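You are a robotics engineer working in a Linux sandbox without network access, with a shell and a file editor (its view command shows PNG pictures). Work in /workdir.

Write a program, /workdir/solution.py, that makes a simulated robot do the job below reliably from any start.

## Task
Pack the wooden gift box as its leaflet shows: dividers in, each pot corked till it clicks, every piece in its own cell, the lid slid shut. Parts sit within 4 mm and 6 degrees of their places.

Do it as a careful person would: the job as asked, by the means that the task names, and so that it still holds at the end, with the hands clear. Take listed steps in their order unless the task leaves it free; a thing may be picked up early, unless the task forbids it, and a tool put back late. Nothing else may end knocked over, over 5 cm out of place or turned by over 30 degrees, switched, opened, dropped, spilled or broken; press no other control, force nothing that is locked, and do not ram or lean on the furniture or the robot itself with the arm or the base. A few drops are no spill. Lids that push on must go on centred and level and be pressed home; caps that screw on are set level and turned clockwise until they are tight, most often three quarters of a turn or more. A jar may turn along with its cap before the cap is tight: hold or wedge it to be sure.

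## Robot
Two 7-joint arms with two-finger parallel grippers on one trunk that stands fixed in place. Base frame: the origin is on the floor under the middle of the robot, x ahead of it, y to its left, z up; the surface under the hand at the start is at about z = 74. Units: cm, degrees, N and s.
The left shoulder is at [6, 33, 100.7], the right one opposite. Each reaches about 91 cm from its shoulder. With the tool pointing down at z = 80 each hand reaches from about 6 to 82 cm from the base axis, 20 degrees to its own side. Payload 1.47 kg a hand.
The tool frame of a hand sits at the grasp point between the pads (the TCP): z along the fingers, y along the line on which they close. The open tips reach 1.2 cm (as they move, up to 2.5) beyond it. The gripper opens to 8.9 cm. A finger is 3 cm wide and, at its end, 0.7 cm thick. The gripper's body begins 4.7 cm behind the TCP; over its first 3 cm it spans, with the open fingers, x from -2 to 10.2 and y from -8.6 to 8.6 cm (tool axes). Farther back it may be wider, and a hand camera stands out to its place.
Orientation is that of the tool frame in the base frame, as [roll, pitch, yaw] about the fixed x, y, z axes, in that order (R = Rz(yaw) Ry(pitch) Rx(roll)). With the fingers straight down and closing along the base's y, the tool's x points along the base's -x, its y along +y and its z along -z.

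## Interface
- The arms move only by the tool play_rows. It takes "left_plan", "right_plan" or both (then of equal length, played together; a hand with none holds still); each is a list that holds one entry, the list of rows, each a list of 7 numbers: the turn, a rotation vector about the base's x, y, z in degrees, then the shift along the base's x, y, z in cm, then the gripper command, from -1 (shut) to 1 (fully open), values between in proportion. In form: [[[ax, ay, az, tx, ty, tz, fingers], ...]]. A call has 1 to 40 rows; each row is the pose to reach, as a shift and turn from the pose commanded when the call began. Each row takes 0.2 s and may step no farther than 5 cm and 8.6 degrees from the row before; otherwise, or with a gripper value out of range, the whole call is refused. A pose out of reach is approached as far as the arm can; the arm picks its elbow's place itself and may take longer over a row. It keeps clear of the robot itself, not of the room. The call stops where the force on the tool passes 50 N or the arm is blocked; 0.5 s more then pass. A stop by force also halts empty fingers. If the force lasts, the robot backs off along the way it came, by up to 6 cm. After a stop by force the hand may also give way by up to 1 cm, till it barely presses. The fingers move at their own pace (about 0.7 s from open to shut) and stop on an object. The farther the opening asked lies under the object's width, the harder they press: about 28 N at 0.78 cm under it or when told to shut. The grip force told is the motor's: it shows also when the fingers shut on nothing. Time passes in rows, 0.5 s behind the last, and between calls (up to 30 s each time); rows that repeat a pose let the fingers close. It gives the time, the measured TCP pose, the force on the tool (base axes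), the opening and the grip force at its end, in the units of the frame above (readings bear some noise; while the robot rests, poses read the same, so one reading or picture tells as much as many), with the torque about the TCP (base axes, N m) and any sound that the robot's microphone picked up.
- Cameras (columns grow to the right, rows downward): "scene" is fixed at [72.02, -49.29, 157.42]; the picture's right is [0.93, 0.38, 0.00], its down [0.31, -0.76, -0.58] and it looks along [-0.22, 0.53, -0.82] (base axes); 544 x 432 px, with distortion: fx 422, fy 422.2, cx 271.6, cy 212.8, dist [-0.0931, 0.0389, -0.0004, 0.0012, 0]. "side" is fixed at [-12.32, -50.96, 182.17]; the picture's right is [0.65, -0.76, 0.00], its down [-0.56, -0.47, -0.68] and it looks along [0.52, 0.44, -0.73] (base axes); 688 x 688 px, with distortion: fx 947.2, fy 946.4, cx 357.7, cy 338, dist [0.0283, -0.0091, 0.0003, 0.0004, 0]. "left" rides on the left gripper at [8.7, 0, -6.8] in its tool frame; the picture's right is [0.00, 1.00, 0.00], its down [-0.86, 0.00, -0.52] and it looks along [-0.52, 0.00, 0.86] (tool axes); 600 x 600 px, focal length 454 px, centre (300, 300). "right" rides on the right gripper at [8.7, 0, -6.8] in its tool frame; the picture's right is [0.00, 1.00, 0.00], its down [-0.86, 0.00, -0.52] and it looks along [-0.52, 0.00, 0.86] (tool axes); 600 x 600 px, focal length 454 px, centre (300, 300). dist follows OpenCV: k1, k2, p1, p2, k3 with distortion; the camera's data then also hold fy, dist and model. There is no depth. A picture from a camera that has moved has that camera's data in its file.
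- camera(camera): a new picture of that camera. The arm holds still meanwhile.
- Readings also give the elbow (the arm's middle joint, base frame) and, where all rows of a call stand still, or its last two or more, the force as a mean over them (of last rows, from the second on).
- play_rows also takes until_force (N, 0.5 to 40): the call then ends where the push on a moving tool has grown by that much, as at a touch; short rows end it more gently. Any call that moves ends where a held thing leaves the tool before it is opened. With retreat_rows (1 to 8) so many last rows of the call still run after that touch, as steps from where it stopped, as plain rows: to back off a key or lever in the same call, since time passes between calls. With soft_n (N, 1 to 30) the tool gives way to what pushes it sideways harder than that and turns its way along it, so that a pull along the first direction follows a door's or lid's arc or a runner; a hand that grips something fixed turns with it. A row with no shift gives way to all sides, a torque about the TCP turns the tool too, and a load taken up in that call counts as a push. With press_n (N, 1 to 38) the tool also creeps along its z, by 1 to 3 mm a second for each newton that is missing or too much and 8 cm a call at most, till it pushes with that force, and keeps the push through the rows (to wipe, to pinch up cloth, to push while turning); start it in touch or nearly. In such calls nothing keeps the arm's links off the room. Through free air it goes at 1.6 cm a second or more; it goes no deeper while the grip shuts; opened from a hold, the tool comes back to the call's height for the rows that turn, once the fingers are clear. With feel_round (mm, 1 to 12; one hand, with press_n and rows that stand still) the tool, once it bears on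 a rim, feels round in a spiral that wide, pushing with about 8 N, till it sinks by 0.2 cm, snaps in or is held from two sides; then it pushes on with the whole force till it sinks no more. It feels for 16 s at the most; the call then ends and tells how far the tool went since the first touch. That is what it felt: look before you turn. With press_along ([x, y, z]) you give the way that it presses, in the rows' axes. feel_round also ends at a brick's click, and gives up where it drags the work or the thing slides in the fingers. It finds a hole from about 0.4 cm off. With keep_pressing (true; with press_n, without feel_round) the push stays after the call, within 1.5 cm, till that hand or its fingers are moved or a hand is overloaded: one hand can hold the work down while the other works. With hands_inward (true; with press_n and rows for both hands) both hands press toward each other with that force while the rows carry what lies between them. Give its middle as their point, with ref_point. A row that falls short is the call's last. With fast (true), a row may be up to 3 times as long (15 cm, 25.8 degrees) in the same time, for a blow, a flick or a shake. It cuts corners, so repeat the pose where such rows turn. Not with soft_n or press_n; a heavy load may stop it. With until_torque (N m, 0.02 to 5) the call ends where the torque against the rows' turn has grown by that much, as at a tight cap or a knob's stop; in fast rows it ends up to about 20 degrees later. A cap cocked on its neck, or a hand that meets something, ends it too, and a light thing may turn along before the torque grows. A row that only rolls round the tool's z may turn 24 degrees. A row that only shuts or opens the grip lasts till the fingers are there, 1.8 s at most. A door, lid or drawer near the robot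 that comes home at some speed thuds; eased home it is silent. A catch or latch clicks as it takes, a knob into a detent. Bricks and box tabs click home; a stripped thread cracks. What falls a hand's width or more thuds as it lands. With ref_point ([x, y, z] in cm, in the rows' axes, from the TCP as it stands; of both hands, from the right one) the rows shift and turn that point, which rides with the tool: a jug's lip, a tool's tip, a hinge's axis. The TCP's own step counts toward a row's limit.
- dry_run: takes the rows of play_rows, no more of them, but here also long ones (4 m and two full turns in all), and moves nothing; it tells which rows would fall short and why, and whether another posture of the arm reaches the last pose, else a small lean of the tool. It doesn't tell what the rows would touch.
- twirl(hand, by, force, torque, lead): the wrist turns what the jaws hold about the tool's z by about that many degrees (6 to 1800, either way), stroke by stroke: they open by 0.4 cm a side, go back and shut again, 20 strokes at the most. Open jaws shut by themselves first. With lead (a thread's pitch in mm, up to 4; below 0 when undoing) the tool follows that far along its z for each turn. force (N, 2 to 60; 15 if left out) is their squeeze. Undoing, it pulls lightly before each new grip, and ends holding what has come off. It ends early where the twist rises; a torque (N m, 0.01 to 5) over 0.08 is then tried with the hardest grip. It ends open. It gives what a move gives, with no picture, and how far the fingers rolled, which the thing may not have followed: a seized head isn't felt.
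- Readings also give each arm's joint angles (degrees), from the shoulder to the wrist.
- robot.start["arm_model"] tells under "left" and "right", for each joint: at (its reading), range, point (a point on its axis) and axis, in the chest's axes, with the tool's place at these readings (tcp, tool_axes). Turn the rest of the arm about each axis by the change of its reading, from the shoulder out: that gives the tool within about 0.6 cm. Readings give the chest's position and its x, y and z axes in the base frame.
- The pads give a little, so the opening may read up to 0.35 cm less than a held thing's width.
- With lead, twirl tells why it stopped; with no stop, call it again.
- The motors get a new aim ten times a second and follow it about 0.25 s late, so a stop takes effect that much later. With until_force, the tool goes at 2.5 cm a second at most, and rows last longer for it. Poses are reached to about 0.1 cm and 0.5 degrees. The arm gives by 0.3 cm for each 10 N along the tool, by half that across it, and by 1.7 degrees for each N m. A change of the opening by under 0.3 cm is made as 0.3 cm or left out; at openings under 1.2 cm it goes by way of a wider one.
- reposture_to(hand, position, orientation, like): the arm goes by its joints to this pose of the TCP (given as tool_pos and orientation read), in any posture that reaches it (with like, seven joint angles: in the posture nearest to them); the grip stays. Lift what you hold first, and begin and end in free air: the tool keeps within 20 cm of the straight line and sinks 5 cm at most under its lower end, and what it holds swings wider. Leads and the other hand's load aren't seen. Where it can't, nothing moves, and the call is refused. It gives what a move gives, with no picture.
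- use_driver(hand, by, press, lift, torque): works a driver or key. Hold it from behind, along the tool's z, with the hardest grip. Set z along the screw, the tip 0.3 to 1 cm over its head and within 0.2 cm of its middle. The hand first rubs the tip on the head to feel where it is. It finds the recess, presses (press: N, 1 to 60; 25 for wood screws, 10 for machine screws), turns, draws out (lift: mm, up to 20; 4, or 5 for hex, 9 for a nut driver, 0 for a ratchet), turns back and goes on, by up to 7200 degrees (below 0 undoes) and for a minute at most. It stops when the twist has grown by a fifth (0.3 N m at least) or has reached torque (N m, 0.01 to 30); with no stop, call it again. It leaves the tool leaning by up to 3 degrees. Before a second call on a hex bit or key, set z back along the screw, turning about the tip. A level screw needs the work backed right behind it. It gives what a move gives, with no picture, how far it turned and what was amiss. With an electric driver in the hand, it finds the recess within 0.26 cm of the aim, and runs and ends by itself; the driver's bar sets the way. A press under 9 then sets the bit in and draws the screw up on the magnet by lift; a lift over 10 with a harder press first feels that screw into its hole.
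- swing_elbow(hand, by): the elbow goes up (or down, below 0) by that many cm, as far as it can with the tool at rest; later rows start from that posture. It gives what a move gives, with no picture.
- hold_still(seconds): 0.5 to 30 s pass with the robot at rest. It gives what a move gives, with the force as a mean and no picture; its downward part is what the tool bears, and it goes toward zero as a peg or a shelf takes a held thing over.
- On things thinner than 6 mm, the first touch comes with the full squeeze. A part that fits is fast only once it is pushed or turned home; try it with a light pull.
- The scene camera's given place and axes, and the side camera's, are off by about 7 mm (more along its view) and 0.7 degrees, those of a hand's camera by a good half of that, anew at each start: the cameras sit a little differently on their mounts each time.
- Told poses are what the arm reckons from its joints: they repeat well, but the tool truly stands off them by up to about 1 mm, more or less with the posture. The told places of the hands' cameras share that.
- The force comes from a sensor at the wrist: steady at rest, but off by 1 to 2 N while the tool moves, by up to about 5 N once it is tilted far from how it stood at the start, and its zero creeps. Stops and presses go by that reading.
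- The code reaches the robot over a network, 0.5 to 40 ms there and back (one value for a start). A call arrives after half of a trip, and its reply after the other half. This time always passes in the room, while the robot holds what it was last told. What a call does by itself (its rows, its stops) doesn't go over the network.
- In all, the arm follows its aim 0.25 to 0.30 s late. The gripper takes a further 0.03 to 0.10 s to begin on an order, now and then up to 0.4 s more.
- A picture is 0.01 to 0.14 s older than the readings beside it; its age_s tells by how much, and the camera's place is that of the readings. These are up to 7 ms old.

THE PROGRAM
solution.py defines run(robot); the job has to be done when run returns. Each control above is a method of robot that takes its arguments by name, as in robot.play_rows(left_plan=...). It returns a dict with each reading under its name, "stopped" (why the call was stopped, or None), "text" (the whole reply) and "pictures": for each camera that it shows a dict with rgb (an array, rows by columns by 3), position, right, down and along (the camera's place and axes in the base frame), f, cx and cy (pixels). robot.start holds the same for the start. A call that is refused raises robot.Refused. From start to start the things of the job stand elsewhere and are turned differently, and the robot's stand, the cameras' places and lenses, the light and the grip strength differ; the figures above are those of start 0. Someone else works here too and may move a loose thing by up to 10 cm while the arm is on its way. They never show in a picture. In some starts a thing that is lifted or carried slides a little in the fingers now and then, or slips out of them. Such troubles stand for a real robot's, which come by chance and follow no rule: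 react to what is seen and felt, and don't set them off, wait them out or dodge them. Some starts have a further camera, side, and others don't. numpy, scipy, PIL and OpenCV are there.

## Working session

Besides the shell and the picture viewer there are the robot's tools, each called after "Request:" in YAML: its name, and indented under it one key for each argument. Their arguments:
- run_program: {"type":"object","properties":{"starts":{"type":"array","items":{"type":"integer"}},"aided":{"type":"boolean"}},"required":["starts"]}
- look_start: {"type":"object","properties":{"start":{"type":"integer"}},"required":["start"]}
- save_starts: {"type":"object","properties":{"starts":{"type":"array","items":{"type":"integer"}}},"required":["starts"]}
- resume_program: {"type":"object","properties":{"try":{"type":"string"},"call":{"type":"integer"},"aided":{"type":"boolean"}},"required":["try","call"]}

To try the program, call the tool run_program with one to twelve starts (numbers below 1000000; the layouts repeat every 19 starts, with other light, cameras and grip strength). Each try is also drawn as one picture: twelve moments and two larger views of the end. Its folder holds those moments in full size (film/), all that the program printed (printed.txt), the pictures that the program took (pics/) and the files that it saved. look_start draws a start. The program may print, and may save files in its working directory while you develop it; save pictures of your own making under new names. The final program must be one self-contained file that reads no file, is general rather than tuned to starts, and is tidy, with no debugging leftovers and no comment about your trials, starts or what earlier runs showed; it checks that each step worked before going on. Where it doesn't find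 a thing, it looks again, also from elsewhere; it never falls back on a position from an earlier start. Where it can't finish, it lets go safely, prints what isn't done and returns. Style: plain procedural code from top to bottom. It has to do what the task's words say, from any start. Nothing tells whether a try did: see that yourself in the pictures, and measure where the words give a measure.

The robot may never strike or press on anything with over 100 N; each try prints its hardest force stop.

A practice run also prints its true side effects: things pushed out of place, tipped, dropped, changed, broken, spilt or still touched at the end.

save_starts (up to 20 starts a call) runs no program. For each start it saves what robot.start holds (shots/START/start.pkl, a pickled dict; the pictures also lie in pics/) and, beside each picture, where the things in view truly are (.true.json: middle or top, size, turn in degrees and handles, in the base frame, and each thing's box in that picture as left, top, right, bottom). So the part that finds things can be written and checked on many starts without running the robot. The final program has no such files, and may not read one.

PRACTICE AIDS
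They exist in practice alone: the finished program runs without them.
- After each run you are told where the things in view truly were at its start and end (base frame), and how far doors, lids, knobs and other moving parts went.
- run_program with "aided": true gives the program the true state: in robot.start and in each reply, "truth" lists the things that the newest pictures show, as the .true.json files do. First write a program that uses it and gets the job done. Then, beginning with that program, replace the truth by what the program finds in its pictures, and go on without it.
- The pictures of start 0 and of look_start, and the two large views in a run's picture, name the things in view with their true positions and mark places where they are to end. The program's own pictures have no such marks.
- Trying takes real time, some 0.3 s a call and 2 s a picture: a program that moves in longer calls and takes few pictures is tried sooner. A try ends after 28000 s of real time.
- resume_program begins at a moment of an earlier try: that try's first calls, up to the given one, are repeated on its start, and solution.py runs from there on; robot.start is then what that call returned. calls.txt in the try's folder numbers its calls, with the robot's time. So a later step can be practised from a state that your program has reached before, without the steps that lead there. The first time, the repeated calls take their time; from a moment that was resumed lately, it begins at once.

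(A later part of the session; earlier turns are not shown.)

```bash
cd /workdir && cat src/d_arm.py src/f_hand.py
```

```text
# ---------------------------------------------------------------- the arms

STATE = {}
OPEN = 8.9
HIGH = TABLE + 17


class Trouble(Exception):
    """A step did not go as planned, and the table has to be looked at anew."""


def call(control, **arguments):
    """Use one of the robot's moving controls, and note its readings and any sound."""
    reply = getattr(STATE['robot'], control)(**arguments)
    STATE['reply'] = reply
    STATE['heard'] += str(reply.get('heard') or '')
    return reply


def tool_pose(hand):
    roll, pitch, yaw = STATE['reply'][hand + '_orientation']
    return frame(STATE['reply'][hand + '_tool_pos'], yaw, pitch, roll)


def width_of(hand):
    return STATE['reply'][hand + '_grip_width']


def other(hand):
    return 'right' if hand == 'left' else 'left'


def free_hands():
    return [hand for hand in SIDE if hand not in STATE['held']]


def pointing_down(position, yaw, lean=0.0):
    """A tool pose. At yaw 0 the camera is on the robot's side; a positive lean lowers the camera's side."""
    return frame(position, yaw, 180 - lean)


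def raised(pose, height):
    return shifted(pose, max(0.0, height - pose[2, 3]) * UP)


def from_shoulder(hand, point):
    return np.array([point[0] - 6, point[1] - 33 * SIDE[hand]])


def wrist_roll(hand, pose):
    """The tool's yaw against the line from the shoulder, 0 to 360. The last joint cannot pass through 0."""
    return (heading(pose[:3, 1]) - 90 - heading(from_shoulder(hand, pose[:3, 3]))) % 360


def slack(hand, pose):
    """How much farther the arm could stretch at this pose; below 0 it is out of reach."""
    wrist = pose[:3, 3] - 24.7 * pose[:3, 2] - (6, 33 * SIDE[hand], 100.7)
    along = wrist @ pose[:3, 2]
    stretch = np.hypot(np.sqrt(wrist @ wrist - along ** 2) - 7.6, along)
    return min(62.6 - stretch, stretch - 20, 162 - abs(wrist_roll(hand, pose) - 180))


def reaches(hand, pose, spare=0.0):
    """Whether the arm gets to this pose from above: not bent back on itself, nor like a pose that it has refused."""
    high, outward = raised(pose, HIGH), from_shoulder(hand, pose[:3, 3])
    return (min(slack(hand, pose), slack(hand, high)) >= spare and pose[:2, 2] @ outward > -0.62 * np.hypot(*outward)
            and not any(arm == hand and is_near(high, refused, 8, 20) for arm, refused in STATE['refused']))


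def upright_posture(hand, pose):
    """Joint angles with the arm in a vertical plane and the elbow on top."""
    wrist = pose[:3, 3] - 24.7 * pose[:3, 2]
    out, rise = np.linalg.norm(from_shoulder(hand, wrist)) - 7.6, wrist[2] - 100.7
    upper, lower, span = 29.77, 35.12, min(np.hypot(out, rise), 64.0)
    lift = np.degrees(np.arctan2(out, rise) - np.arccos((upper ** 2 + span ** 2 - lower ** 2) / (2 * upper * span)))
    bend = 180 - np.degrees(np.arccos((upper ** 2 + lower ** 2 - span ** 2) / (2 * upper * lower)))
    shoulder, elbow = lift - 10.2, bend + 22.9
    angles = (-SIDE[hand] * heading(from_shoulder(hand, wrist)), shoulder, 0, elbow, 0, 180 - shoulder - elbow,
              SIDE[hand] * (wrist_roll(hand, pose) - 180))
    return [float(angle) for angle in angles]


def line(hand, start, end, stride=4.0):
    """Poses along the straight way from start to end, turning the way round that the last joint allows."""
    swing = heading(end[:3, 1]) - heading(start[:3, 1])
    bearing = heading(from_shoulder(hand, end[:3, 3])) - heading(from_shoulder(hand, start[:3, 3]))
    swing += 360 * round((wrist_roll(hand, end) - wrist_roll(hand, start) + bearing - swing) / 360)
    swing = np.array([0, 0, swing, 0, 0, 0])
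    rest = step_between(start, nudged(end, -swing))
    turn = abs(swing[2]) + np.linalg.norm(rest[:3])
    count = int(max(np.linalg.norm(rest[3:]) / stride, turn / min(7.0, 6 * stride))) + 1
    return [nudged(nudged(start, rest * k / count), swing * k / count) for k in range(1, count + 1)]


def check_load(hand):
    load = STATE['held'].get(hand)
    if load and width_of(hand) < load['width'] - min(0.4, load['width'] / 2):
        del STATE['held'][hand]
        STATE['last'][load['name']] = tool_pose(hand)[:3, 3]
        raise Trouble(f"the {load['name']} slipped out of the fingers")


def play(hand, poses, **options):
    """Move through the poses. Returns whether the move was stopped."""
    base, fingers = tool_pose(hand), 2 * STATE['opening'][hand] / OPEN - 1
    for first in range(0, len(poses), 24):
        batch = poses[first:first + 24]
        rows = [[*map(float, step_between(base, pose)), float(fingers)] for pose in batch]
        stopped = call('play_rows', **{hand + '_plan': [rows]}, **options)['stopped']
        check_load(hand)
        if stopped:
            return True
        base = batch[-1]
    return False


def go(hand, target, stride=0.5):
    """Move to a near target, ready to stop at a touch, and make up for what the move fell short."""
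    for _ in range(3):
        if is_near(tool_pose(hand), target, 0.12, 0.6):
            return
        if play(hand, line(hand, tool_pose(hand), target, stride) + [target], until_force=12):
            raise Trouble(f'the {hand} hand was stopped on its way')
    if not is_near(tool_pose(hand), target, 0.4, 2):
        raise Trouble(f'the {hand} hand fell short of its goal')


def feel(hand, target, force=6.0, stride=0.35):
    """Move towards the target until something is touched. Returns how much of the way is left."""
    start = tool_pose(hand)
    play(hand, line(hand, start, target, stride), until_force=force)
    return (target - tool_pose(hand))[:3, 3] @ (target - start)[:3, 3] / distance(start, target)


def set_fingers(hand, width):
    if width != STATE['opening'][hand]:
        STATE['opening'][hand] = width
        play(hand, [tool_pose(hand)])


def rise(hand, height=HIGH, stride=4.0):
    for _ in range(3):
        pose = tool_pose(hand)
        if pose[2, 3] > height - 0.3 or not play(hand, line(hand, pose, raised(pose, height), stride)):
            return


def swing_to(hand, target):
    """Take the hand to a pose high over the table."""
    rise(hand, HIGH + 6 * (hand in STATE['held']))
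    orientation = Rotation.from_matrix(target[:3, :3]).as_euler('xyz', degrees=True)
    try:
        call('reposture_to', hand=hand, position=target[:3, 3].tolist(), orientation=orientation.tolist(),
             like=upright_posture(hand, target))
    except STATE['robot'].Refused:
        STATE['refused'].append((hand, target))
        raise Trouble(f'the {hand} arm found no way to its goal')
    check_load(hand)


def park(hand):
    rest = pointing_down((30, 50 * SIDE[hand], TABLE + 30), 75 * SIDE[hand])
    if distance(tool_pose(hand), rest) > 2:
        swing_to(hand, rest)


# ---------------------------------------------------------------- taking, carrying and setting down

# Room that is left under a load, as it may have slid down in the fingers.
SLIDE = 2.2


def grips(name, leans=(0,)):
    """The ways to hold a thing: tool poses in its own axes, each with the width between the fingers."""
    kind = name if name == 'lid' else kind_of(name)
    tips, width = GRIPS[kind]
    places = {'long': [(0, 0)], 'short': [(2.1, 0), (-2.1, 0)], 'lid': [(HANDLE, 0)], 'box': [(0, 5.6), (0, -5.6)]}
    if kind == 'flat':
        half, leans = bounds(shape_of(name))[1][0], (0,)
        places[kind] = [(end * (half - inset), 0) for end in (1, -1) for inset in (2.4, 0.8)]
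    yaws = (90, 270) if kind == 'lid' else (0, 180) if kind in places else range(0, 360, 10)
    ways = [(place, yaw, width) for place in places.get(kind, [(0, 0)]) for yaw in yaws]
    if kind == 'lid' and len(leans) > 1:
        ways += [((HANDLE, 0), yaw, 5.0) for yaw in (0, 180)]
    found = []
    for (place, yaw, width), lean in itertools.product(ways, leans):
        lowest = tips if not lean else max(0.3, tips - 0.7) + 1.45 * np.sin(np.radians(abs(lean)))
        found.append((pointing_down((*place, lowest), yaw, lean) @ frame((0, 0, -tip(width))), width))
    return found


def turn_grips(name):
    """The ways to hold a round thing from any side, as it lies: the pads reach its axis but stay within its outline."""
    found = []
    for (width, low, high), yaw, lean in itertools.product(BANDS[kind_of(name)], range(0, 360, 15), range(-165, 181, 15)):
        sin, cos = abs(np.sin(np.radians(lean))), abs(np.cos(np.radians(lean)))
        if low if abs(lean) <= 90 else high:
            depth = np.sign(lean) * min(0.8 * sin, width / 2 - 0.25 - 1.45 * cos)
            height = low + 1.45 * sin if abs(lean) <= 90 else high - 1.45 * sin
            grip = frame(yaw=yaw) @ pointing_down((depth, 0, height), 0, lean) @ frame((0, 0, -tip(width)))
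            found.append((grip, width))
    return [(grip, width) for grip, width in found if is_level(pose_of(name) @ grip)]


def is_level(tool):
    """Whether the hand comes from above and its fingers close about level."""
    return tilt(tool) > 114 and abs(tool[2, 1]) < 0.3


def is_in_box(tool):
    return 'box' in STATE['things'] and within('box', tool[:3, 3] + 2.3 * tool[:3, 2])


def opening_for(width, tool):
    return width and min(OPEN, width + (1.3 if width < 1.7 else 0.9 if is_in_box(tool) else 1.1 if width == DIVIDER_HEIGHT else 2.0))


def clearance(hand, tool, width, maps):
    """The room that the opened hand has at this pose; below 0 it touches something or is out of reach."""
    points = hand_points(opening_for(width, tool))
    closing = lattice((-1.5, 0, 1.5), (-width / 2 - 0.1, width / 2 + 0.1), [tip(width)])
    return room(maps, apply(tool, np.vstack([points, closing]))) if reaches(hand, tool) else -np.inf


def rank(hand, tool, width, maps):
    """How good it is to bring the opened hand to this pose: its room, less for a lean or a strained arm."""
    clear = clearance(hand, tool, width, maps)
    ease = min(abs(wrap(wrist_roll(hand, tool))), 100) / 300 + min(slack(hand, tool), 8) / 24
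    return clear / (1 + (180 - tilt(tool)) / 25) + 0.1 * ease if clear > 0 else clear


def best_grip(hand, name, ways=None):
    """The best of the ways to hold the thing where it is, as (rank, tool pose in its axes, width)."""
    maps = obstacles(name)
    ranked = [(rank(hand, pose_of(name) @ grip, width, maps), grip, width)
              for grip, width in (grips(name) if ways is None else ways)]
    return max(ranked, key=lambda entry: entry[0], default=(-np.inf, None, None))


def travel(hand, target):
    """Up as far as the way needs, across, and down to the target."""
    start, load = tool_pose(hand), STATE['held'].get(hand)
    if not load and (distance(start, target) > 12 or len(line(hand, start, target)) > 8):
        swing_to(hand, raised(target, HIGH))
        return go(hand, target)
    points = hand_points(width_of(hand))
    if load:
        points = np.vstack([points, apply(inverse(load['grip']), body_points(SHAPES[load['shape']])) + (0, 0, 1.2)])
    maps, plans = np.maximum(obstacles()[3:4], 1.0), []
    middle = (start[:3, 3] + target[:3, 3]) / 2
    for pull in (0, 8, 16):
        inward = from_shoulder(hand, middle) * pull / np.linalg.norm(from_shoulder(hand, middle))
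        turns = [shifted(pose, (*(middle[:2] - inward - pose[:2, 3]), 0)) for pose in (start, target) if pull]
        stops = [start, *turns, target]
        way = [pose for a, b in zip(stops, stops[1:]) for pose in line(hand, a, b, 1.0)]
        height = max(pose[2, 3] + max(0, overlap(maps, apply(pose, points)).max()) for pose in [start] + way)
        if all(slack(hand, raised(pose, height)) > -1.2 for pose in way):
            plans.append((height + pull / 4, height, stops))
    if not plans:
        raise Trouble(f'there is no free way for the {hand} hand')
    _, height, stops = min(plans, key=lambda plan: plan[0])
    stops = [start] + [raised(pose, height) for pose in stops]
    way = [pose for a, b in zip(stops, stops[1:]) for pose in line(hand, a, b, 2.0 if load else 4.0)]
    if play(hand, way + way[-1:]):
        raise Trouble(f'the {hand} hand was stopped on its way')
    go(hand, target)


def check_place(views, name, span=1.2, least=0.42):
    """Note the pose that a thing has in these views. Returns by how much that has changed."""
    old = pose_of(name)
    views = views if name == 'box' or old[2, 3] > TABLE + 6 else past_others(views, solids(name)[0].mean(axis=0), name)
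    pose, score = fit(views, shape_of(name), old, on_table(span, 0 if stands_round(name) else 3 * span))
    if score < least:
        raise doubt(name, f'the {name} is not where it was')
    STATE['things'][name]['pose'] = pose
    step = step_between(old, pose)
    return np.linalg.norm(step[3:]) + abs(step[2]) / 8


def hover_over(hand, name, pose_for, least=0.42):
    """Go to the pose that belongs to the thing's pose, and follow the thing until it is seen to stay put."""
    for _ in range(5):
        travel(hand, pose_for(pose_of(name)))
        if check_place([look(hand)], name, least=least) < 0.35:
            return go(hand, pose_for(pose_of(name)))
    raise doubt(name, f'the {name} does not stay put')


def look_aslant(hand, name, hover):
    """A divider is edge-on to the camera of the hand that takes it, so it is measured with the hand turned."""
    views = []
    for pose in (pose_of(name) @ hover @ frame((0, 0, -3), turn) for turn in (45, -45)):
        if reaches(hand, pose):
            travel(hand, raised(pose, TABLE + 13))
            views.append(look(hand))
    check_place(views, name, 0.6, 0.3)
    travel(hand, pose_of(name) @ hover)


def reach_for(hand, name, grip, width):
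    """Look at the thing and bring the open fingers round it."""
    tool, top = pose_of(name) @ grip, heights(shape_of(name), pose_of(name))[1]
    in_box = name not in ('box', 'lid') and is_in_box(tool)
    top = max(top, BOX_TOP - 1.5) if in_box else top
    clear = TABLE + top + (3.0 if name in ('lid', 'box') else 2.2) - apply(tool, (0, 0, tip(width)))[2]
    hover = grip @ frame((0, 0, clear / tool[2, 2]))
    rise(hand, TABLE + top + 4)
    set_fingers(hand, opening_for(width, tool))
    if in_box or tilt(pose_of(name)) > 0.1:
        travel(hand, pose_of(name) @ hover)
    elif kind_of(name) in LENGTH:
        look_aslant(hand, name, hover)
    else:
        hover_over(hand, name, lambda pose: pose @ hover)
    if feel(hand, pose_of(name) @ grip, stride=0.5) > (0.85 if in_box else 0.4):
        raise doubt(name, f'the fingers met something on the way down to the {name}')
    if kind_of(name) == 'flat':
        feel(hand, tool_pose(hand) @ frame((0, 0, 0.6)), 4, 0.2)
        go(hand, tool_pose(hand) @ frame((0, 0, -0.17)))
    if stands_round(name) and tilt(pose_of(name)) < 0.1 and not in_box and check_place([look(hand)], name, 0.8, 0.3) > 0.5:
        raise doubt(name, f'the {name} is not between the fingers')


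def take(hand, name, grip, width):
    """Grip the thing in the given way, and note how it sits in the hand."""
    park(other(hand))
    reach_for(hand, name, grip, width)
    set_fingers(hand, 0)
    if abs(width_of(hand) - width) > min(0.3, width / 2):
        raise doubt(name, f'the fingers did not close on the {name}')
    seat, planned = inverse(tool_pose(hand)) @ pose_of(name), inverse(grip)
    seat[1, 3] = planned[1, 3]
    if not stands_round(name):
        seat[:3, :3] = planned[:3, :3]
    STATE['held'][hand] = {'name': name, 'shape': STATE['things'].pop(name)['shape'], 'grip': inverse(seat),
                           'width': width_of(hand)}


def holding_at(hand, pose):
    """The tool pose that puts the held thing at this pose."""
    return pose @ STATE['held'][hand]['grip']


def load_pose(hand):
    return tool_pose(hand) @ inverse(STATE['held'][hand]['grip'])


def reseat(hand, rest):
    """Touch the held thing down on a level rest. If it has slid in the fingers, grip it anew as it stands there."""
    load, target = STATE['held'][hand], holding_at(hand, rest)
    for _ in range(4):
        early = feel(hand, shifted(target, -0.5 * UP), 10, 0.2) - 0.5
        if not -0.3 < early < SLIDE:
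            break
        if early < 0.17:
            return rise(hand, target[2, 3] + 1.2, 0.6)
        set_fingers(hand, max(1.3, load['width'] + 0.8))
        go(hand, target, 0.4)
        set_fingers(hand, 0)
        rise(hand, target[2, 3] + SLIDE, 0.6)
    raise Trouble(f"the {load['name']} does not sit right in the fingers")


def let_go(hand, by=1.6):
    """Open the fingers by so much and draw them straight back."""
    pose, place, load = tool_pose(hand), load_pose(hand), STATE['held'].pop(hand)
    put(load['name'], load['shape'], place)
    set_fingers(hand, min(OPEN, load['width'] + by))
    play(hand, line(hand, pose, pose @ frame((0, 0, -5.5)), 1.5))


def set_down(hand, pose):
    """Carry the held thing to this pose on the table and leave it there."""
    name = STATE['held'][hand]['name']
    travel(hand, holding_at(hand, shifted(pose, SLIDE * UP)))
    if feel(hand, holding_at(hand, shifted(pose, -0.3 * UP)), 5, 0.2) > SLIDE:
        raise Trouble(f'the {name} met something before it reached the table')
    let_go(hand)
    STATE['things'][name]['pose'] = pose


def set_aside(hand):
    """Put what the hand holds on the nearest free place."""
    load, maps = STATE['held'][hand], obstacles()
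    near = load_pose(hand)
    near[:2, 3] = 50, 12 * SIDE[hand]
    park(other(hand))
    for pose in free_places(load['shape'], near, maps[0] > 0, 2.0):
        if reaches(hand, holding_at(hand, pose), 3) and rank(hand, holding_at(hand, pose), load['width'], maps) > 3:
            return set_down(hand, pose)
    raise Trouble(f"there is no free place for the {load['name']}")


def shift_thing(name, suits, reserved=False):
    """Move a thing, with whichever hand reaches it, to the nearest free place that suits."""
    maps, source = obstacles(name), pose_of(name)
    ways = [(rank(hand, source @ grip, width, maps), hand, grip, width)
            for hand in free_hands() for grip, width in grips(name, (0, -18, -32))]
    ways = sorted((way for way in ways if way[0] > -np.inf), key=lambda way: -way[0])
    ways = [way for way in ways if way[0] > min(ways[0][0] - 1, 1)]
    for pose in free_places(STATE['things'][name]['shape'], source, (maps[0] > 0) | reserved, 2.0) if ways else ():
        if suits(pose, maps):
            for _, hand, grip, width in ways:
                if rank(hand, pose @ grip, width, maps) > 1:
                    take(hand, name, grip, width)
                    return set_down(hand, pose)
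    raise Trouble(f'there is no way to move the {name} to a better place')


def within_grasp(hands, ways):
    """A test for places at which one of the hands can take a thing easily in one of the ways."""
    return lambda pose, maps: any(reaches(hand, pose @ grip, 3) and rank(hand, pose @ grip, width, maps) > 2
                                  for hand in hands for grip, width in ways[::1 + len(ways) // 10])


def bring_near(name, hand, ways=None):
    """See to it that this hand can take the thing in one of the ways. Returns the best way."""
    ways = grips(name) if ways is None else ways
    if best_grip(hand, name, ways)[0] == -np.inf:
        shift_thing(name, within_grasp([hand], ways))
    return best_grip(hand, name, ways)[1:]


def loose_things(*without):
    """The cells of each thing that could be moved out of the way."""
    return {name: footprints([name]) > 0 for name in STATE['things']
            if name not in ('box', 'stand', *DIVIDERS, *without)}


def ways_out(name, ways):
    """Shifts that take a thing past all that is fixed to where it can be gripped, the best first.

    Each comes with the cells that it needs and the loose things there.
    """
    loose, outline = loose_things(name), apply(pose_of(name), body_points(shape_of(name))) + 0.2 * UP
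    maps, found = obstacles(name, *loose), []
    space = ndimage.distance_transform_edt(maps[0] < max(0, heights(shape_of(name), pose_of(name))[0]) + 0.3) * CELL
    for length, yaw in itertools.product((3, 5, 8, 12, 16, 21), range(0, 360, 15)):
        shift = apply(frame(yaw=yaw), (length, 0, 0))
        hits = [(overlap(maps[0], outline + shift * part / 8) > 0).sum() for part in range(9)]
        if max(hits) <= hits[0] + 1:
            tools = [(shifted(pose_of(name) @ grip, shift), width) for grip, width in ways[::1 + len(ways) // 20]]
            clear, tool, width = max(((clearance(hand, *way, maps), *way) for hand in SIDE for way in tools),
                                     key=lambda entry: entry[0])
            fingers = apply(tool, hand_points(width + 2)[:36]) if clear > 0 else outline
            cells = (footprint(np.vstack([outline, outline + shift])) > 0) | (footprint(fingers) > 0)
            cells = cv2.dilate(cells.astype(np.uint8), disc(1)) > 0
            names = [thing for thing in loose if (cells & loose[thing]).any()]
            merit = 4 * (clear > 1) + values_at(space, outline + shift).clip(0, 7).mean() / 2 - len(names) - length / 10
            found.append((merit, shift, cells, names))
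    return [way[1:] for way in sorted(found, key=lambda way: -way[0])]


def draw_clear(name, ways):
    """Bear on a thing that the fingers cannot get round, and draw it clear. Returns the trouble to raise."""
    ends = [0] if known(name)['shape'] in ROUND else np.linspace(-1, 1, 5) * (bounds(shape_of(name))[1][0] - 1.5)
    touches = [(hand, pointing_down(spot, yaw, lean) @ frame((-lean / 18, 0, -tip(0))))
               for spot in apply(pose_of(name), middle_of(shape_of(name)) + lattice(ends, [0], [0]))
               for hand in free_hands() for yaw in range(0, 360, 15) for lean in (0, -20)]
    for shift, cells, names in ways_out(name, ways)[:30]:
        maps = obstacles(name, *names)
        ranked = [(min(rank(hand, shifted(tool, shift * part / 4), 0, maps) for part in range(5)), hand, tool)
                  for hand, tool in touches if clearance(hand, tool, 0, maps) > 0]
        ranked = [(min(merit, 3) - 2 * tool[2, 3] - 20 * tool[2, 2], hand, tool)
                  for merit, hand, tool in ranked if merit > 0]
        if ranked:
            _, hand, tool = max(ranked, key=lambda entry: entry[0])
            for thing in names:
                shift_thing(thing, within_grasp(SIDE, grips(thing)), cells)
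            park(other(hand))
            set_fingers(hand, 0)
            travel(hand, shifted(tool, 4 * UP))
            feel(hand, shifted(tool, -0.5 * UP), 4, 0.3)
            start = tool_pose(hand)
            play(hand, [start] * 4 + line(hand, start, shifted(start, shift), 1.1), press_n=7, press_along=[0, 0, -1])
            STATE['things'][name]['pose'] = shifted(pose_of(name), shift)
            return doubt(name, f'the {name} had to be drawn clear')
    return doubt(name, f'the fingers cannot get at the {name}')


def resting_pose(name, hand, grip, width, slope):
    """A free place at which this hand can leave a round thing on its foot (slope 0), side (90) or head, or None."""
    shape = known(name)['shape']
    spin = (90 if slope == 90 and grip[2, 0] < 0 else 270) - heading(grip[:3, 1])
    rest = frame(pitch=slope) @ frame(-middle_of(SHAPES[shape]), spin)
    rest = shifted(rest, -(heights(SHAPES[shape], rest)[0] + TABLE) * UP)
    if not is_level(rest @ grip) or apply(rest @ grip, hand_points(width))[:, 2].min() < 0.1:
        return None
    maps, near = obstacles(name), (pose_of(name) + frame((46, 20 * SIDE[hand], TABLE))) / 2
    next_grip = [pointing_down((reach, 0, 2.8), 180, 30) for reach in (0.5, 3.5) if slope]
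    for place, turn in itertools.product(list(free_places(shape, near, maps[0] > 0, 2.5))[:200], (0, 35, -35, 70, -70)):
        place = frame(place[:3, 3], heading(from_shoulder(hand, place[:3, 3])) + turn)
        tools = [place @ tool for tool in (rest @ grip, *next_grip)]
        if all(reaches(hand, tool, 4) and clearance(hand, tool, width, maps) > 3 for tool in tools):
            return place @ rest


def stand_up(name):
    """Bring a round thing that has fallen over back onto its foot, in stages where the hand cannot lean enough."""
    for _ in range(5):
        if tilt(pose_of(name)) < 1:
            return
        maps = obstacles(name)
        ways = [(clearance(hand, pose_of(name) @ grip, width, maps), hand, grip, width, slope)
                for hand in free_hands() for grip, width in turn_grips(name) for slope in (0, 90, 180)]
        ways = sorted((way for way in ways if way[0] > -0.5), key=lambda way: way[4] / 60 - min(way[0], 3) - way[0] / 9)
        way = next((way for way in ways if resting_pose(name, *way[1:]) is not None), None)
        if not way:
            raise draw_clear(name, turn_grips(name))
        pose = resting_pose(name, *way[1:])
        take(way[1], name, *way[2:4])
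        set_down(way[1], pose)
        point = apply(pose, middle_of(shape_of(name)))
        trouble = doubt(name, f'the {name} is not where it was put')
        if not note_tumbled(name, point):
            raise trouble
    raise Trouble(f'the {name} could not be stood up')


def hand_over(giver):
    """Pass a divider, held by its edges, to the other hand, which takes it by its faces. Both hands lean outwards."""
    taker, load = other(giver), STATE['held'][giver]
    kind, by_edges = load['shape'].split()[0], inverse(LAID) @ load['grip']
    middle = frame((44, 0, HIGH), roll=-45 * SIDE[taker]) @ frame((0, 0, -DIVIDER_HEIGHT / 2))
    pose = min((middle, middle @ frame(yaw=180)), key=lambda pose: (pose @ by_edges)[2, 2])
    tips, width = GRIPS[kind]
    place = (-2.1 * np.sign(by_edges[0, 3]) * (kind == 'short'), 0, tips + tip(width))
    by_faces = max((pointing_down(place, yaw) for yaw in (0, 180)), key=lambda grip: (pose @ grip)[0, 0])
    swing_to(giver, pose @ by_edges)
    go(giver, pose @ by_edges)
    set_fingers(taker, width + 2.0)
    swing_to(taker, pose @ by_faces @ frame((0, 0, -8)))
    go(taker, tool_pose(giver) @ inverse(by_edges) @ by_faces)
    set_fingers(taker, 0)
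    if abs(width_of(taker) - width) > width / 2:
        raise Trouble(f"the {taker} hand did not get hold of the {load['name']}")
    let_go(giver)
    del STATE['things'][load['name']]
    STATE['held'][taker] = {**load, 'shape': kind, 'grip': by_faces, 'width': width_of(taker)}
    park(giver)
    swing_to(taker, pointing_down((44, 8 * SIDE[taker], HIGH + 3), 180))
```

```bash
cd /workdir && cat src/e_world.py; cat src/x_dev.py
```

```text
# ---------------------------------------------------------------- looking at the table

def snap(hand):
    return STATE['robot'].camera(camera=hand)['pictures'][hand], tool_pose(hand), width_of(hand)


def view_of(hand, shot, margin=4):
    """The view in a shot, with the fingers and what they hold blanked out."""
    view, load = make_view(*shot, STATE['lens'][hand]), STATE['held'].get(hand)
    blank_fingers(view, margin)
    if load and load['name'] == 'lid':
        pose = view['tool'] @ inverse(load['grip'])
        for xs, ys in (((-8.4, -7.5), (-5.5, 5.5)), ((5.9, 8.4), (-5.5, 5.5)),
                       ((-8.4, 8.4), (4.5, 5.5)), ((-8.4, 8.4), (-5.5, -4.5))):
            blank(view, apply(pose, block(xs, ys, (-0.6, 0.35))), 3)
        blank(view, apply(pose, SHAPES['lid']['parts'][1][0]))
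    elif load:
        blank_shape(view, SHAPES[load['shape']], view['tool'] @ inverse(load['grip']), 10)
    return view


def look(hand):
    return view_of(hand, snap(hand))


def tour(hand, poses):
    """A shot from each of these high poses."""
    park(other(hand))
    shots = []
    for pose in poses:
        with contextlib.suppress(Trouble):
            swing_to(hand, pose)
        if hand in free_hands():
            STATE['opening'][hand] = OPEN
        play(hand, [tool_pose(hand)])
        shots.append(snap(hand))
    return shots


def overview_poses(hand, shift):
    """Poses at which the camera looks straight down on this hand's half of the table."""
    places = np.array([(41, 32), (61, 31), (61, 7), (41, 8)]) + shift
    return [pointing_down((x, y * SIDE[hand], TABLE + 33), 180, -31) for x, y in places]


def poses_round(hand, point, height=21):
    """Poses that show a point from four sides, as near to it as the arm reaches."""
    away = from_shoulder(hand, point)
    place = point[:2] - away / np.linalg.norm(away) * max(2, np.linalg.norm(away) - 63)
    return [pointing_down((*place, TABLE + height), heading(away) + roll) for roll in (30, 110, 190, 280)]


def views_from(hand, poses):
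    return [view_of(hand, shot) for shot in tour(hand, poses)]


def overview(shift=(0, 0)):
    return [view for hand in SIDE for view in views_from(hand, overview_poses(hand, shift))]


def calibrate_cameras():
    """Find the box, and from four sides of it the true mounts of both cameras. Returns all views taken."""
    for shift in ((0, 0), (3, -4), (-5, 5)):
        shots = {}
        for hand in SIDE:
            shots[hand] = tour(hand, overview_poses(hand, shift))
            STATE['lens'][hand] = {'mount': np.eye(4), 'table': table_colour([shot[0] for shot in shots[hand]])}
        found = find([view_of(hand, shot, 25) for hand in SIDE for shot in shots[hand]], 'box')
        shares = []
        for hand in ('right', 'left') if found else ():
            box = found[0][0]
            shots[hand] += tour(hand, poses_round(hand, box[:3, 3]))
            views = [view_of(hand, shot, 25) for shot in shots[hand]]
            views = best_views(views[:4], SHAPES['box'], box, 2) + views[4:]
            mount, box, met = max((calibrate(views, box @ frame(yaw=flip)) for flip in (0, 180)), key=lambda c: c[2])
            STATE['lens'][hand]['mount'] = mount
            shares.append(met)
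        if shares and min(shares) > 0.5:
            STATE['calibrated'] = True
            return [view_of(hand, shot) for hand in SIDE for shot in shots[hand]]
    raise Trouble('the box was not seen well enough to set up the cameras')


def put(name, shape, pose):
    STATE['things'][name] = {'shape': shape, 'pose': pose}


def known(name):
    if name not in STATE['things']:
        raise Trouble(f'the {name} was not found')
    return STATE['things'][name]


def pose_of(name):
    return known(name)['pose']


def shape_of(name):
    return SHAPES[known(name)['shape']]


def kind_of(name):
    return known(name)['shape'].split()[-1]


def stands_round(name):
    """Whether the thing is round and stands on one of its ends, so that its turn does not matter."""
    return STATE['things'][name]['shape'] in ROUND and abs(pose_of(name)[2, 2]) > 0.999


def doubt(name, why):
    """Forget the place of a thing, so that it is looked for closely. Returns the trouble to raise."""
    if name != 'box':
        STATE['last'][name] = STATE['things'].pop(name)['pose'][:3, 3]
    return Trouble(why)


def solids(name):
    """The convex bodies of a thing; those of the box are its floor, its walls and what is packed in it."""
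    bodies = BOX_WALLS + STATE['contents'] if name == 'box' else [points for points, _ in shape_of(name)['parts']]
    return [apply(pose_of(name), points) for points in bodies]


def within(name, point):
    low, high = bounds(shape_of(name))
    return (abs(apply(inverse(pose_of(name)), point) - (low + high) / 2) < (high - low) / 2 + 0.01).all()


def wanted():
    """The names and shapes of all that should lie about: what is neither packed nor held nor set in a pot."""
    shapes = {'box': 'box', 'stand': 'rack', **{name: name.split()[-2] for name in DIVIDERS}, 'lid': 'lid',
              **{name: name.replace(' pot', ' corked') if name in STATE['corked'] else name for name in CELLS},
              **{f'cork {k + 1}': 'cork' for k in range(len(POTS))}}
    gone = [*STATE['packed'], *STATE['corked'].values(), *(load['name'] for load in STATE['held'].values())]
    return {name: shape for name, shape in shapes.items() if name not in gone}


def missing():
    return [name for name in wanted() if name not in STATE['things']]


def copies(views):
    return [{**view, 'tint': view['tint'].copy()} for view in views]


def note_best(name, found):
    """Note the first of these fits that is good and does not lie within another thing."""
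    for pose, score in found:
        if score > 0.45 and not any(within(thing, pose[:3, 3] + 0.2 * UP) for thing in STATE['things']):
            return put(name, wanted()[name], pose)


def note_large_things(views, former):
    """Note the box, the lid, and the rack, which is fixed and at first holds the dividers."""
    if 'box' in missing():
        note_best('box', find(views, 'box', 3, [former['box']['pose']] if 'box' in former else []))
    if missing() == ['lid'] and all(name in STATE['packed'] for name in CELLS):
        pose, score = lid_in_grooves(views)
        if score > 0.4:
            put('lid', 'lid', pose)
    for view in views if 'box' in STATE['things'] else ():
        blank_shape(view, SHAPES['box'], pose_of('box'), 3)
    if 'stand' in missing():
        note_best('stand', find(views, 'rack', 8))
        for name, y in SLOTS.items() if 'stand' in STATE['things'] else ():
            put('stand', 'stand', pose_of('stand'))
            put(name, wanted()[name], pose_of('stand') @ frame((0, y, 0.4)))
    if 'lid' in missing():
        note_best('lid', find(views, 'lid'))


def lid_in_grooves(views):
    """The best fit of the lid anywhere along the grooves."""
    box, shape = pose_of('box'), SHAPES['lid']
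    near, along = best_views(views, shape, box), np.r_[0, 0, 0, box[:3, 0]][None]
    return max((fit(near, shape, box @ frame((x, 0, BOX_SILL)), along) for x in np.arange(0.5, LID_OUT, 1.5)),
               key=lambda found: found[1])


def note_round_things(views, former):
    """Note the round things: at first wherever they stand, later only those that are still where they were."""
    fits = {}
    for name in [name for name in missing() if wanted()[name] in ROUND]:
        shape = wanted()[name]
        if not former:
            fits[shape] = fits.get(shape) or find(views, shape, 12 if shape == 'cork' else 3)
            note_best(name, fits[shape])
        elif name in former:
            near = best_views(views, SHAPES[shape], former[name]['pose'])
            note_best(name, [judge(near, SHAPES[shape], former[name]['pose'], on_table(0.5))])
            STATE['last'][name] = former[name]['pose'][:3, 3]


def past_others(views, point, own=None):
    """The views with all that stands in front of the point blanked out, but for the thing that is looked at."""
    views = copies(views)
    for view, name in itertools.product(views, STATE['things']):
        for points in solids(name) if name != own else ():
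            blank_front(view, points, point)
    return views


def nearest_hand(point):
    return min(free_hands() or SIDE, key=lambda hand: np.linalg.norm(from_shoulder(hand, point)))


def look_closely(point):
    """Views of a place from four sides."""
    hand = nearest_hand(point)
    return past_others(views_from(hand, poses_round(hand, point, HIGH - TABLE)), point)


def without_known(views, *shown):
    """The views with all known things blanked out, but for the named ones."""
    views = copies(views)
    for view, name in itertools.product(views, STATE['things']):
        if name not in shown:
            blank_shape(view, shape_of(name), pose_of(name))
    return views


def note_tumbled(name, point):
    """Look closely for a round thing that lies anyhow near the point. Returns whether it is there."""
    shape = SHAPES[wanted()[name]]
    pose, score = fit_tumbled(look_closely(point), shape, point, axis_turns())
    others = [points.mean(axis=0) for thing in STATE['things'] for points in solids(thing)]
    if score > 0.48 and all(np.linalg.norm(apply(pose, middle_of(shape)) - place) > 1.2 for place in others):
        put(name, wanted()[name], settled(shape, pose))
    return name in STATE['things']


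def note_in_box(name):
    """Look for a round thing in the box. A glossy pot mirrors the wood there, so in a cell its edges have to do."""
    shape, box = SHAPES[wanted()[name]], pose_of('box')
    views = views_from(nearest_hand(box[:3, 3]), poses_round(nearest_hand(box[:3, 3]), box[:3, 3]))
    cells = [box @ frame((*CELLS[piece], BOX_FLOOR)) for piece in CELLS if piece not in STATE['packed']]
    fits = [fit(past_others(views, cell[:3, 3] + 3 * UP), shape, cell, on_table(0.4)) for cell in cells]
    pose, score = max(fits, key=lambda found: found[1], default=(None, 0))
    points = blobs(without_known(views, 'box'), shape['parts'][0][1], 12)
    points = [point for point in points if distance(frame(point), box) < 13 and not any(
        np.linalg.norm(apply(box, (*CELLS[piece], 0))[:2] - point[:2]) < 1.5 and point[2] < TABLE + 6
        for piece in CELLS if piece in STATE['packed'])]
    if any(note_tumbled(name, point) for point in points[:2]):
        return True
    if score > 0.27:
        put(name, wanted()[name], pose)
    return name in STATE['things']


def seek_round(views, name):
    """Try the places where the colour of a round thing shows, and the box; first those near where it was lost."""
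    colour, lost_at = SHAPES[wanted()[name]]['parts'][0][1], STATE['last'].get(name)
    open_pots = [thing for thing in STATE['things'] if colour == 'cork' and kind_of(thing) == 'pot']
    places = [(point, False) for point in blobs(without_known(views, *open_pots), colour, 4)]
    places += [(pose_of('box')[:3, 3], True)] if 'box' in STATE['things'] else []
    if lost_at is not None:
        places.sort(key=lambda place: np.linalg.norm((place[0] - lost_at)[:2]))
    for point, boxed in places:
        if note_in_box(name) if boxed else note_tumbled(name, point):
            return


def note_divider(views, name, pose):
    """Note a divider that was measured as a flat plate: by its notches which way round it is, and if it stands."""
    kind = wanted()[name]
    ways = [pose @ frame((0, 0, 0.15)) @ turn @ frame((0, 0, -0.15)) for turn in (frame(), frame(roll=180))]
    pose = max(ways, key=lambda way: notch_contrast(views, kind, way @ LAID))
    if tilt(pose @ LAID) < 20:
        put(name, kind, levelled(kind, pose @ LAID))
    else:
        pose = pose if pose[2, 2] > 0 else pose @ frame((0, 0, 0.3), pitch=180)
        put(name, kind + ' flat', levelled(kind + ' flat', pose))


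def fits_near(views, name, shape, point):
    """Fits of a divider or the lid to what shows near the point; it may lie on other things or lean on them."""
    if name == 'lid':
        slopes = lattice((0, 180), (0, -17, 17, -34, 34), (0, -22, 22, -44, 44))
    else:
        slopes = lattice([0], (0, -14, 14, -30, 30, -48, 48), range(0, 180, 20))
        views = copies(views)
        for view, points in itertools.product(views, STATE['contents']):
            blank(view, apply(pose_of('box'), points), 2)
    roughs = raised_candidates(without_known(views, 'box', 'stand'), shape, 8)
    roughs = [pose for pose in roughs if distance(pose, frame(point)) < 11][:2]
    if name in SLOTS and 'stand' in STATE['things'] and distance(pose_of('stand'), frame(point)) < 9:
        roughs.append(pose_of('stand') @ frame((0, SLOTS[name], 2)))
    return [fit_tumbled(views, SHAPES[shape], apply(rough, middle_of(SHAPES[shape])),
                        [frame(yaw=heading(rough[:3, 0])) @ frame((0, 0, 0), *slope) for slope in slopes])
            for rough in roughs]


def seek_flat(views, name):
    """Look closely for a divider or the lid where its colour shows and at the box and the rack, nearest first."""
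    shape, found = 'lid' if name == 'lid' else wanted()[name] + ' flat', []
    places = [pose[:3, 3] for pose in raised_candidates(without_known(views, 'box', 'stand'), shape, 4)]
    places += [pose_of(thing)[:3, 3] + 3 * UP for thing in STATE['things'] if thing in ('box', 'stand')]
    ranges = [np.linalg.norm((place - STATE['last'].get(name, place))[:2]) for place in places]
    for k in np.argsort(ranges, kind='stable'):
        if ranges[k] < 35 and all(score < 0.64 for _, score, _ in found):
            near = look_closely(places[k])
            found += [(pose, score, near) for pose, score in fits_near(near, name, shape, places[k])]
    pose, score, near = max(found, key=lambda entry: entry[1], default=(None, 0, None))
    if score > 0.52:
        put(name, shape, levelled(shape, pose)) if name == 'lid' else note_divider(near, name, pose)


def note_clutter(views):
    """A height map of all else: what is not bare table counts as 5 cm high, and what stands at its back slopes up.

    Patches that lie wholly beside known things are their shadows.
    """
    bare, seen = from_above(views, 'table', 0)
    apart = cv2.dilate(footprints(STATE['things']), disc(9)) == 0
    clutter = (bare <= 0.3 * seen) & ((seen > 0) | apart)
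    clutter = cv2.morphologyEx(clutter.astype(np.uint8), cv2.MORPH_OPEN, disc(1))
    clutter = ndimage.binary_propagation((clutter > 0) & apart, mask=clutter > 0).astype(np.uint8)
    behind = clutter[::-1].cumsum(axis=0)[::-1] / np.arange(len(clutter), 0, -1)[:, None]
    back = ((behind > 0.9) & (clutter > 0) & (seen > 0)).astype(np.uint8)
    back = cv2.morphologyEx(back, cv2.MORPH_OPEN, np.ones((3, 20), np.uint8))
    slope = cv2.dilate(np.minimum(1.4 * CELL * back.cumsum(axis=0), 27), np.ones((1, 5), np.uint8))
    STATE['clutter'] = np.maximum(5.0 * clutter, slope).astype(np.float32)


def survey():
    """Note where everything is; where something is missing, look from close by and from other places as well."""
    views, former = overview() if STATE['calibrated'] else calibrate_cameras(), STATE['things']
    STATE['things'] = {name: former[name] for name in ('stand', *DIVIDERS) if name in former}
    for shift in ((4, -8), (-7, 8), None):
        rest = copies(views)
        note_large_things(rest, former)
        note_round_things(rest, former)
        for name in missing() if former or shift is None else ():
            if wanted()[name] in ROUND:
                seek_round(views, name)
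            elif name not in ('box', 'stand'):
                seek_flat(views, name)
        if not missing() or shift is None:
            break
        views += overview(shift)
    note_clutter(without_known(views))


# ---------------------------------------------------------------- free room

# Pairs of a margin to the sides, in cells of the grid, and one to the top.
MARGINS = ((0, 0.1), (1, 0.25), (2, 0.5), (3, 0.9), (5, 1.4))


def footprint(points):
    """The height of the convex body round these points, on the grid."""
    layer = np.zeros(GRID.shape[:2], np.float32)
    corners = ((points[:, :2] - GRID[0, 0])[:, ::-1] / CELL * 16).round().astype(np.int32)
    return cv2.fillConvexPoly(layer, cv2.convexHull(corners), float(points[:, 2].max() - TABLE), shift=4)


def footprints(names):
    """A height map of these things."""
    layers = [footprint(points) for name in names for points in solids(name)]
    return np.max([np.zeros(GRID.shape[:2], np.float32), *layers], axis=0)


def obstacles(*without):
    """Height maps of all but the named things, grown sideways and upwards by each of the margins."""
    tops = np.maximum(STATE['clutter'], footprints(name for name in STATE['things'] if name not in without))
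    grown = [cv2.dilate(tops, disc(cells)) for cells, _ in MARGINS]
    return np.array([layer + over * (layer > 0) for layer, (_, over) in zip(grown, MARGINS)])


def values_at(maps, points):
    i, j = np.clip(((points[:, :2] - GRID[0, 0]) / CELL).round().astype(int), 0, np.array(GRID.shape[:2]) - 1).T
    return maps[..., i, j]


def overlap(maps, points):
    """For each margin, how far each point lies under the map."""
    return values_at(maps, points) - (points[:, 2] - TABLE)


def room(maps, points):
    """How clear the points are: above 0 they touch nothing, and each further 1 is a wider margin kept."""
    hit = (overlap(maps, points) > 0).mean(axis=1)
    return (hit == 0).sum() - hit.mean()


def hand_points(opening):
    """Points on the lower and outer sides of the gripper and its camera, in the tool's axes."""
    rungs = ((0, 0), (0.7, 0), (1.4, 0.75), (1.9, 3.2), (3.0, 4.6), (4.2, 6.0))
    fingers = [(x, side * (opening / 2 + out), tip(opening) - back)
               for x in (-1.5, 0, 1.5) for side in (1, -1) for out, back in rungs]
    return np.vstack([fingers, lattice(np.linspace(-2, 10.2, 10), np.linspace(-5, 5, 9), [-4.7]),
                      lattice(np.linspace(-4, 11.5, 7), np.linspace(-5.5, 5.5, 5), [-7.7, -11, -14]),
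                      lattice((-4.5, 0, 4.5), (-4.5, 0, 4.5), (-17, -20, -23, -26))])


def body_points(shape):
    low, high = bounds(shape)
    return lattice(*(np.linspace(low[k], high[k], int((high[k] - low[k]) / 1.2) + 2) for k in (0, 1)),
                   (low[2], high[2]))


def free_places(shape, pose, blocked, margin):
    """Poses on the table at which the shape is clear of the blocked cells by the margin, nearest to the pose first."""
    corners, turn, places = body_points(SHAPES[shape]), heading(pose[:3, 0]), []
    size = int((np.hypot(corners[:, 0], corners[:, 1]).max() + margin) / CELL) + 2
    for yaw in [turn] if shape in ROUND else range(0, 360, 15):
        shadow = np.zeros((2 * size + 1, 2 * size + 1), np.uint8)
        outline = (apply(frame(yaw=yaw), corners)[:, 1::-1] / CELL + size).round().astype(np.int32)
        cv2.fillConvexPoly(shadow, cv2.convexHull(outline), 1)
        shadow = cv2.dilate(shadow, disc(round(margin / CELL))).astype(np.float32)
        for x, y in GRID[::4, ::4][cv2.filter2D(blocked.astype(np.float32), -1, shadow)[::4, ::4] < 0.5]:
            places.append((np.hypot(x - pose[0, 3], y - pose[1, 3]) + abs(wrap(yaw - turn)) / 12, x, y, yaw))
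    return (frame((x, y, TABLE), yaw) for _, x, y, yaw in sorted(places))



# ======== development logging (not part of the final program)
import pickle, time, traceback, copy, builtins
np.set_printoptions(precision=2, suppress=True, linewidth=250)
_LOG = open('log.txt', 'w'); _N = {'pic': 0, 'depth': 0, 'truth': []}
def _log(*a):
    _LOG.write(f"{STATE['reply']['time']:6.1f} " + '  ' * _N['depth'] + ' '.join(map(str, a)) + '\n'); _LOG.flush()
def _s(x):
    if isinstance(x, np.ndarray) and x.shape == (4, 4): return f"[{x[0,3]:.2f} {x[1,3]:.2f} {x[2,3]:.2f} y{heading(x[:3,1])-90:.1f} t{np.degrees(np.arccos(min(1,abs(x[2,2])))):.1f}]"
    if isinstance(x, (float, np.floating)): return f'{x:.2f}'
    if isinstance(x, tuple): return '(' + ' '.join(_s(k) for k in x) + ')'
    if isinstance(x, (str, int, bool)) or x is None: return str(x)
    if isinstance(x, list) and all(isinstance(k, str) for k in x): return str(x)
    return '.'
def _wrap(name, enter=True):
    f = globals()[name]
    def g(*a, **k):
        if enter: _log(name, *[_s(x) for x in a]); _N['depth'] += 1
        try: r = f(*a, **k)
        except Trouble as e:
            if not hasattr(e, 'logged'): _log('TROUBLE', e); e.logged = 1
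            raise
        finally: _N['depth'] -= enter
        if not enter: _log(name, *[_s(x) for x in a], '->', _s(r))
        return r
    globals()[name] = g
for _n in DEV_ENTER: _wrap(_n)
for _n in DEV_LEAVE: _wrap(_n, False)
_call = call
def call(control, **k):
    r = _call(control, **k); _N['calls'] = _N.get('calls', 0) + 1
    h = k.get('hand') or ('left' if 'left_plan' in k else 'right'); opt = {a: b for a, b in k.items() if a in ('until_force', 'press_n', 'soft_n')}
    _log('.', _N['calls'], control[:4], h[0], len(k[h + '_plan'][0]) if h + '_plan' in k else '', opt or '', _s(tool_pose(h)), 'w', width_of(h), 'F', r[h + '_wrist_force'], 'M', r[h + '_moment'], 'j', [round(r[h + '_joint angles'][i]) for i in (2, 4, 6)], (r['stopped'] or '')[:60], 'HEARD ' + str(r['heard']) if r.get('heard') else '')
    return r
def snap(hand):
    r = STATE['robot'].camera(camera=hand); _N['calls'] = _N.get('calls', 0) + 1
    shot = r['pictures'][hand], tool_pose(hand), width_of(hand); _N['pic'] += 1; _N['truth'] = r.get('truth') or []
    pickle.dump({'hand': hand, 'shot': ({**shot[0], 'rgb': cv2.imencode('.png', shot[0]['rgb'])[1]}, *shot[1:]), 'truth': _N['truth'], 'state': {k: v for k, v in STATE.items() if k not in ('robot', 'reply', 'clutter')}}, open(f"v{_N['pic']:03d}.pkl", 'wb'))
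    _log('pic', _N['pic'], hand)
    if hand in STATE['held'] and _N['truth']:
        p = load_pose(hand); c = apply(p, np.mean(bounds(SHAPES[STATE['held'][hand]['shape']]), axis=0))
        t = min(_N['truth'], key=lambda t: np.linalg.norm(t['centre'] - c))
        _log('HELD', t['name'], (t['centre'] - c) @ tool_pose(hand)[:3, :3], 'tilt', t.get('tilt'), 'yaw', round(wrap(t.get('yaw', 0) - heading(p[:3, 0])), 1))
    return shot
_fit = fit
def fit(views, shape, pose, freedom):
    r = _fit(views, shape, pose, freedom)
    if not _N.get('quiet'):
        name = [k for k in SHAPES if SHAPES[k] is shape]; c = apply(r[0], np.mean(bounds(shape), axis=0))
        t = min(_N['truth'], key=lambda t: np.linalg.norm(t['centre'] - c), default=None)
        _log('fit', name, _s(r), 'moved', step_between(pose, r[0])[2:], *(('err', c - t['centre'], round(wrap(heading(r[0][:3, 0]) - t.get('yaw', 0)), 1)) if t else ()))
    return r
_fit_tumbled = fit_tumbled
def fit_tumbled(views, shape, point, turns):
    r = _fit_tumbled(views, shape, point, turns); c = apply(r[0], np.mean(bounds(shape), axis=0))
    t = min(_N['truth'], key=lambda t: np.linalg.norm(t['centre'] - c), default=None)
    _log('TUMBLED at', point, 'score', round(r[1], 2), 'tilt', round(tilt(r[0])), 'c', c, *(('true', t['name'], t.get('tilt'), 'err', c - t['centre']) if t else ()))
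    return r
_lig = lid_in_grooves
def lid_in_grooves(views):
    _N['quiet'] = 1; r = _lig(views); _N['quiet'] = 0; return r
_judge = judge
def judge(*a):
    q = _N.get('quiet'); _N['quiet'] = 1; r = _judge(*a); _N['quiet'] = q; return r
_find = find
def find(views, name, *a):
    _N['quiet'] = 1; r = _find(views, name, *a); _N['quiet'] = 0
    r and _log('find', name, *[f'({p[0,3]:.1f} {p[1,3]:.1f} {heading(p[:3,0]):.0f}) {s:.2f}' for p, s in r[:6 if name == 'cork' else 2]])
    return r
_note_clutter = note_clutter
def note_clutter(views):
    _log('THINGS', *[f"{n}:{t['pose'][0,3]:.0f},{t['pose'][1,3]:.0f},{t['pose'][2,3]-74:.1f},t{tilt(t['pose']):.0f}" for n, t in STATE['things'].items()], 'MISSING', missing())
    _note_clutter(views); pickle.dump({k: v for k, v in STATE.items() if k != 'robot'}, open(f"s{_N['pic']:03d}.pkl", 'wb'))
_run = run
def run(robot):
    t = time.process_time()
    try: _run(robot)
    except Exception: _log(traceback.format_exc()); print(traceback.format_exc()[-600:])
    _log('END cpu', time.process_time() - t)
    if robot.start.get('truth'): _verdict(robot)
def _verdict(robot):
    T = {}
    for cam in ('scene', 'side', 'left', 'right'):
        try: r = robot.camera(camera=cam)
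        except Exception: continue
        for t in r.get('truth') or []: T[t['name'], tuple(t['centre'])] = t
    T = list(T.values()); pickle.dump(T, open('end.pkl', 'wb')); bad = []; worst = 0
    b = [t for t in T if t['name'] == 'gift box']
    if not b: return print('VERDICT box unseen')
    B = frame((*b[0]['centre'][:2], TABLE), b[0]['yaw'])
    want = [('long divider', 0, 0, 2.3, 0), ('short divider', 2.65, 0, 2.3, 90), ('short divider', -2.65, 0, 2.3, 90), ('sliding lid', 0.2, 0, 7.65, 0), ('brass burner', 0, -2.65, 3.4, None), ('match holder', 0, 2.65, 3.4, None)]
    for n, (x, y) in CELLS.items():
        if 'pot' in n: want += [(n, 5.3 * np.sign(x), y, 2.8, None), ('cork', 5.3 * np.sign(x), y, 5.4, None)]
    for n, x, y, z, yaw in want:
        c = [(apply(inverse(B), t['centre']) - (x, y, z), t) for t in T if t['name'] == n]
        if not c: bad.append(n + ' unseen'); continue
        e, t = min(c, key=lambda c: np.linalg.norm(c[0])); worst = max(worst, np.linalg.norm(e))
        _log('end', n, e, t['tilt'])
        if np.linalg.norm(e) > 0.4 or abs(e[2]) > 0.16 or t['tilt'] > 3 or (yaw is not None and abs(wrap(2 * (t['yaw'] - b[0]['yaw'] - yaw))) > 8): bad.append(f"{n} {e} tilt {t['tilt']}")
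    msg = f"VERDICT {'BAD ' + '; '.join(bad[:3]) + f' ({len(bad)})' if bad else 'ok'} worst {worst:.2f}"; _log(msg); print(msg)
```

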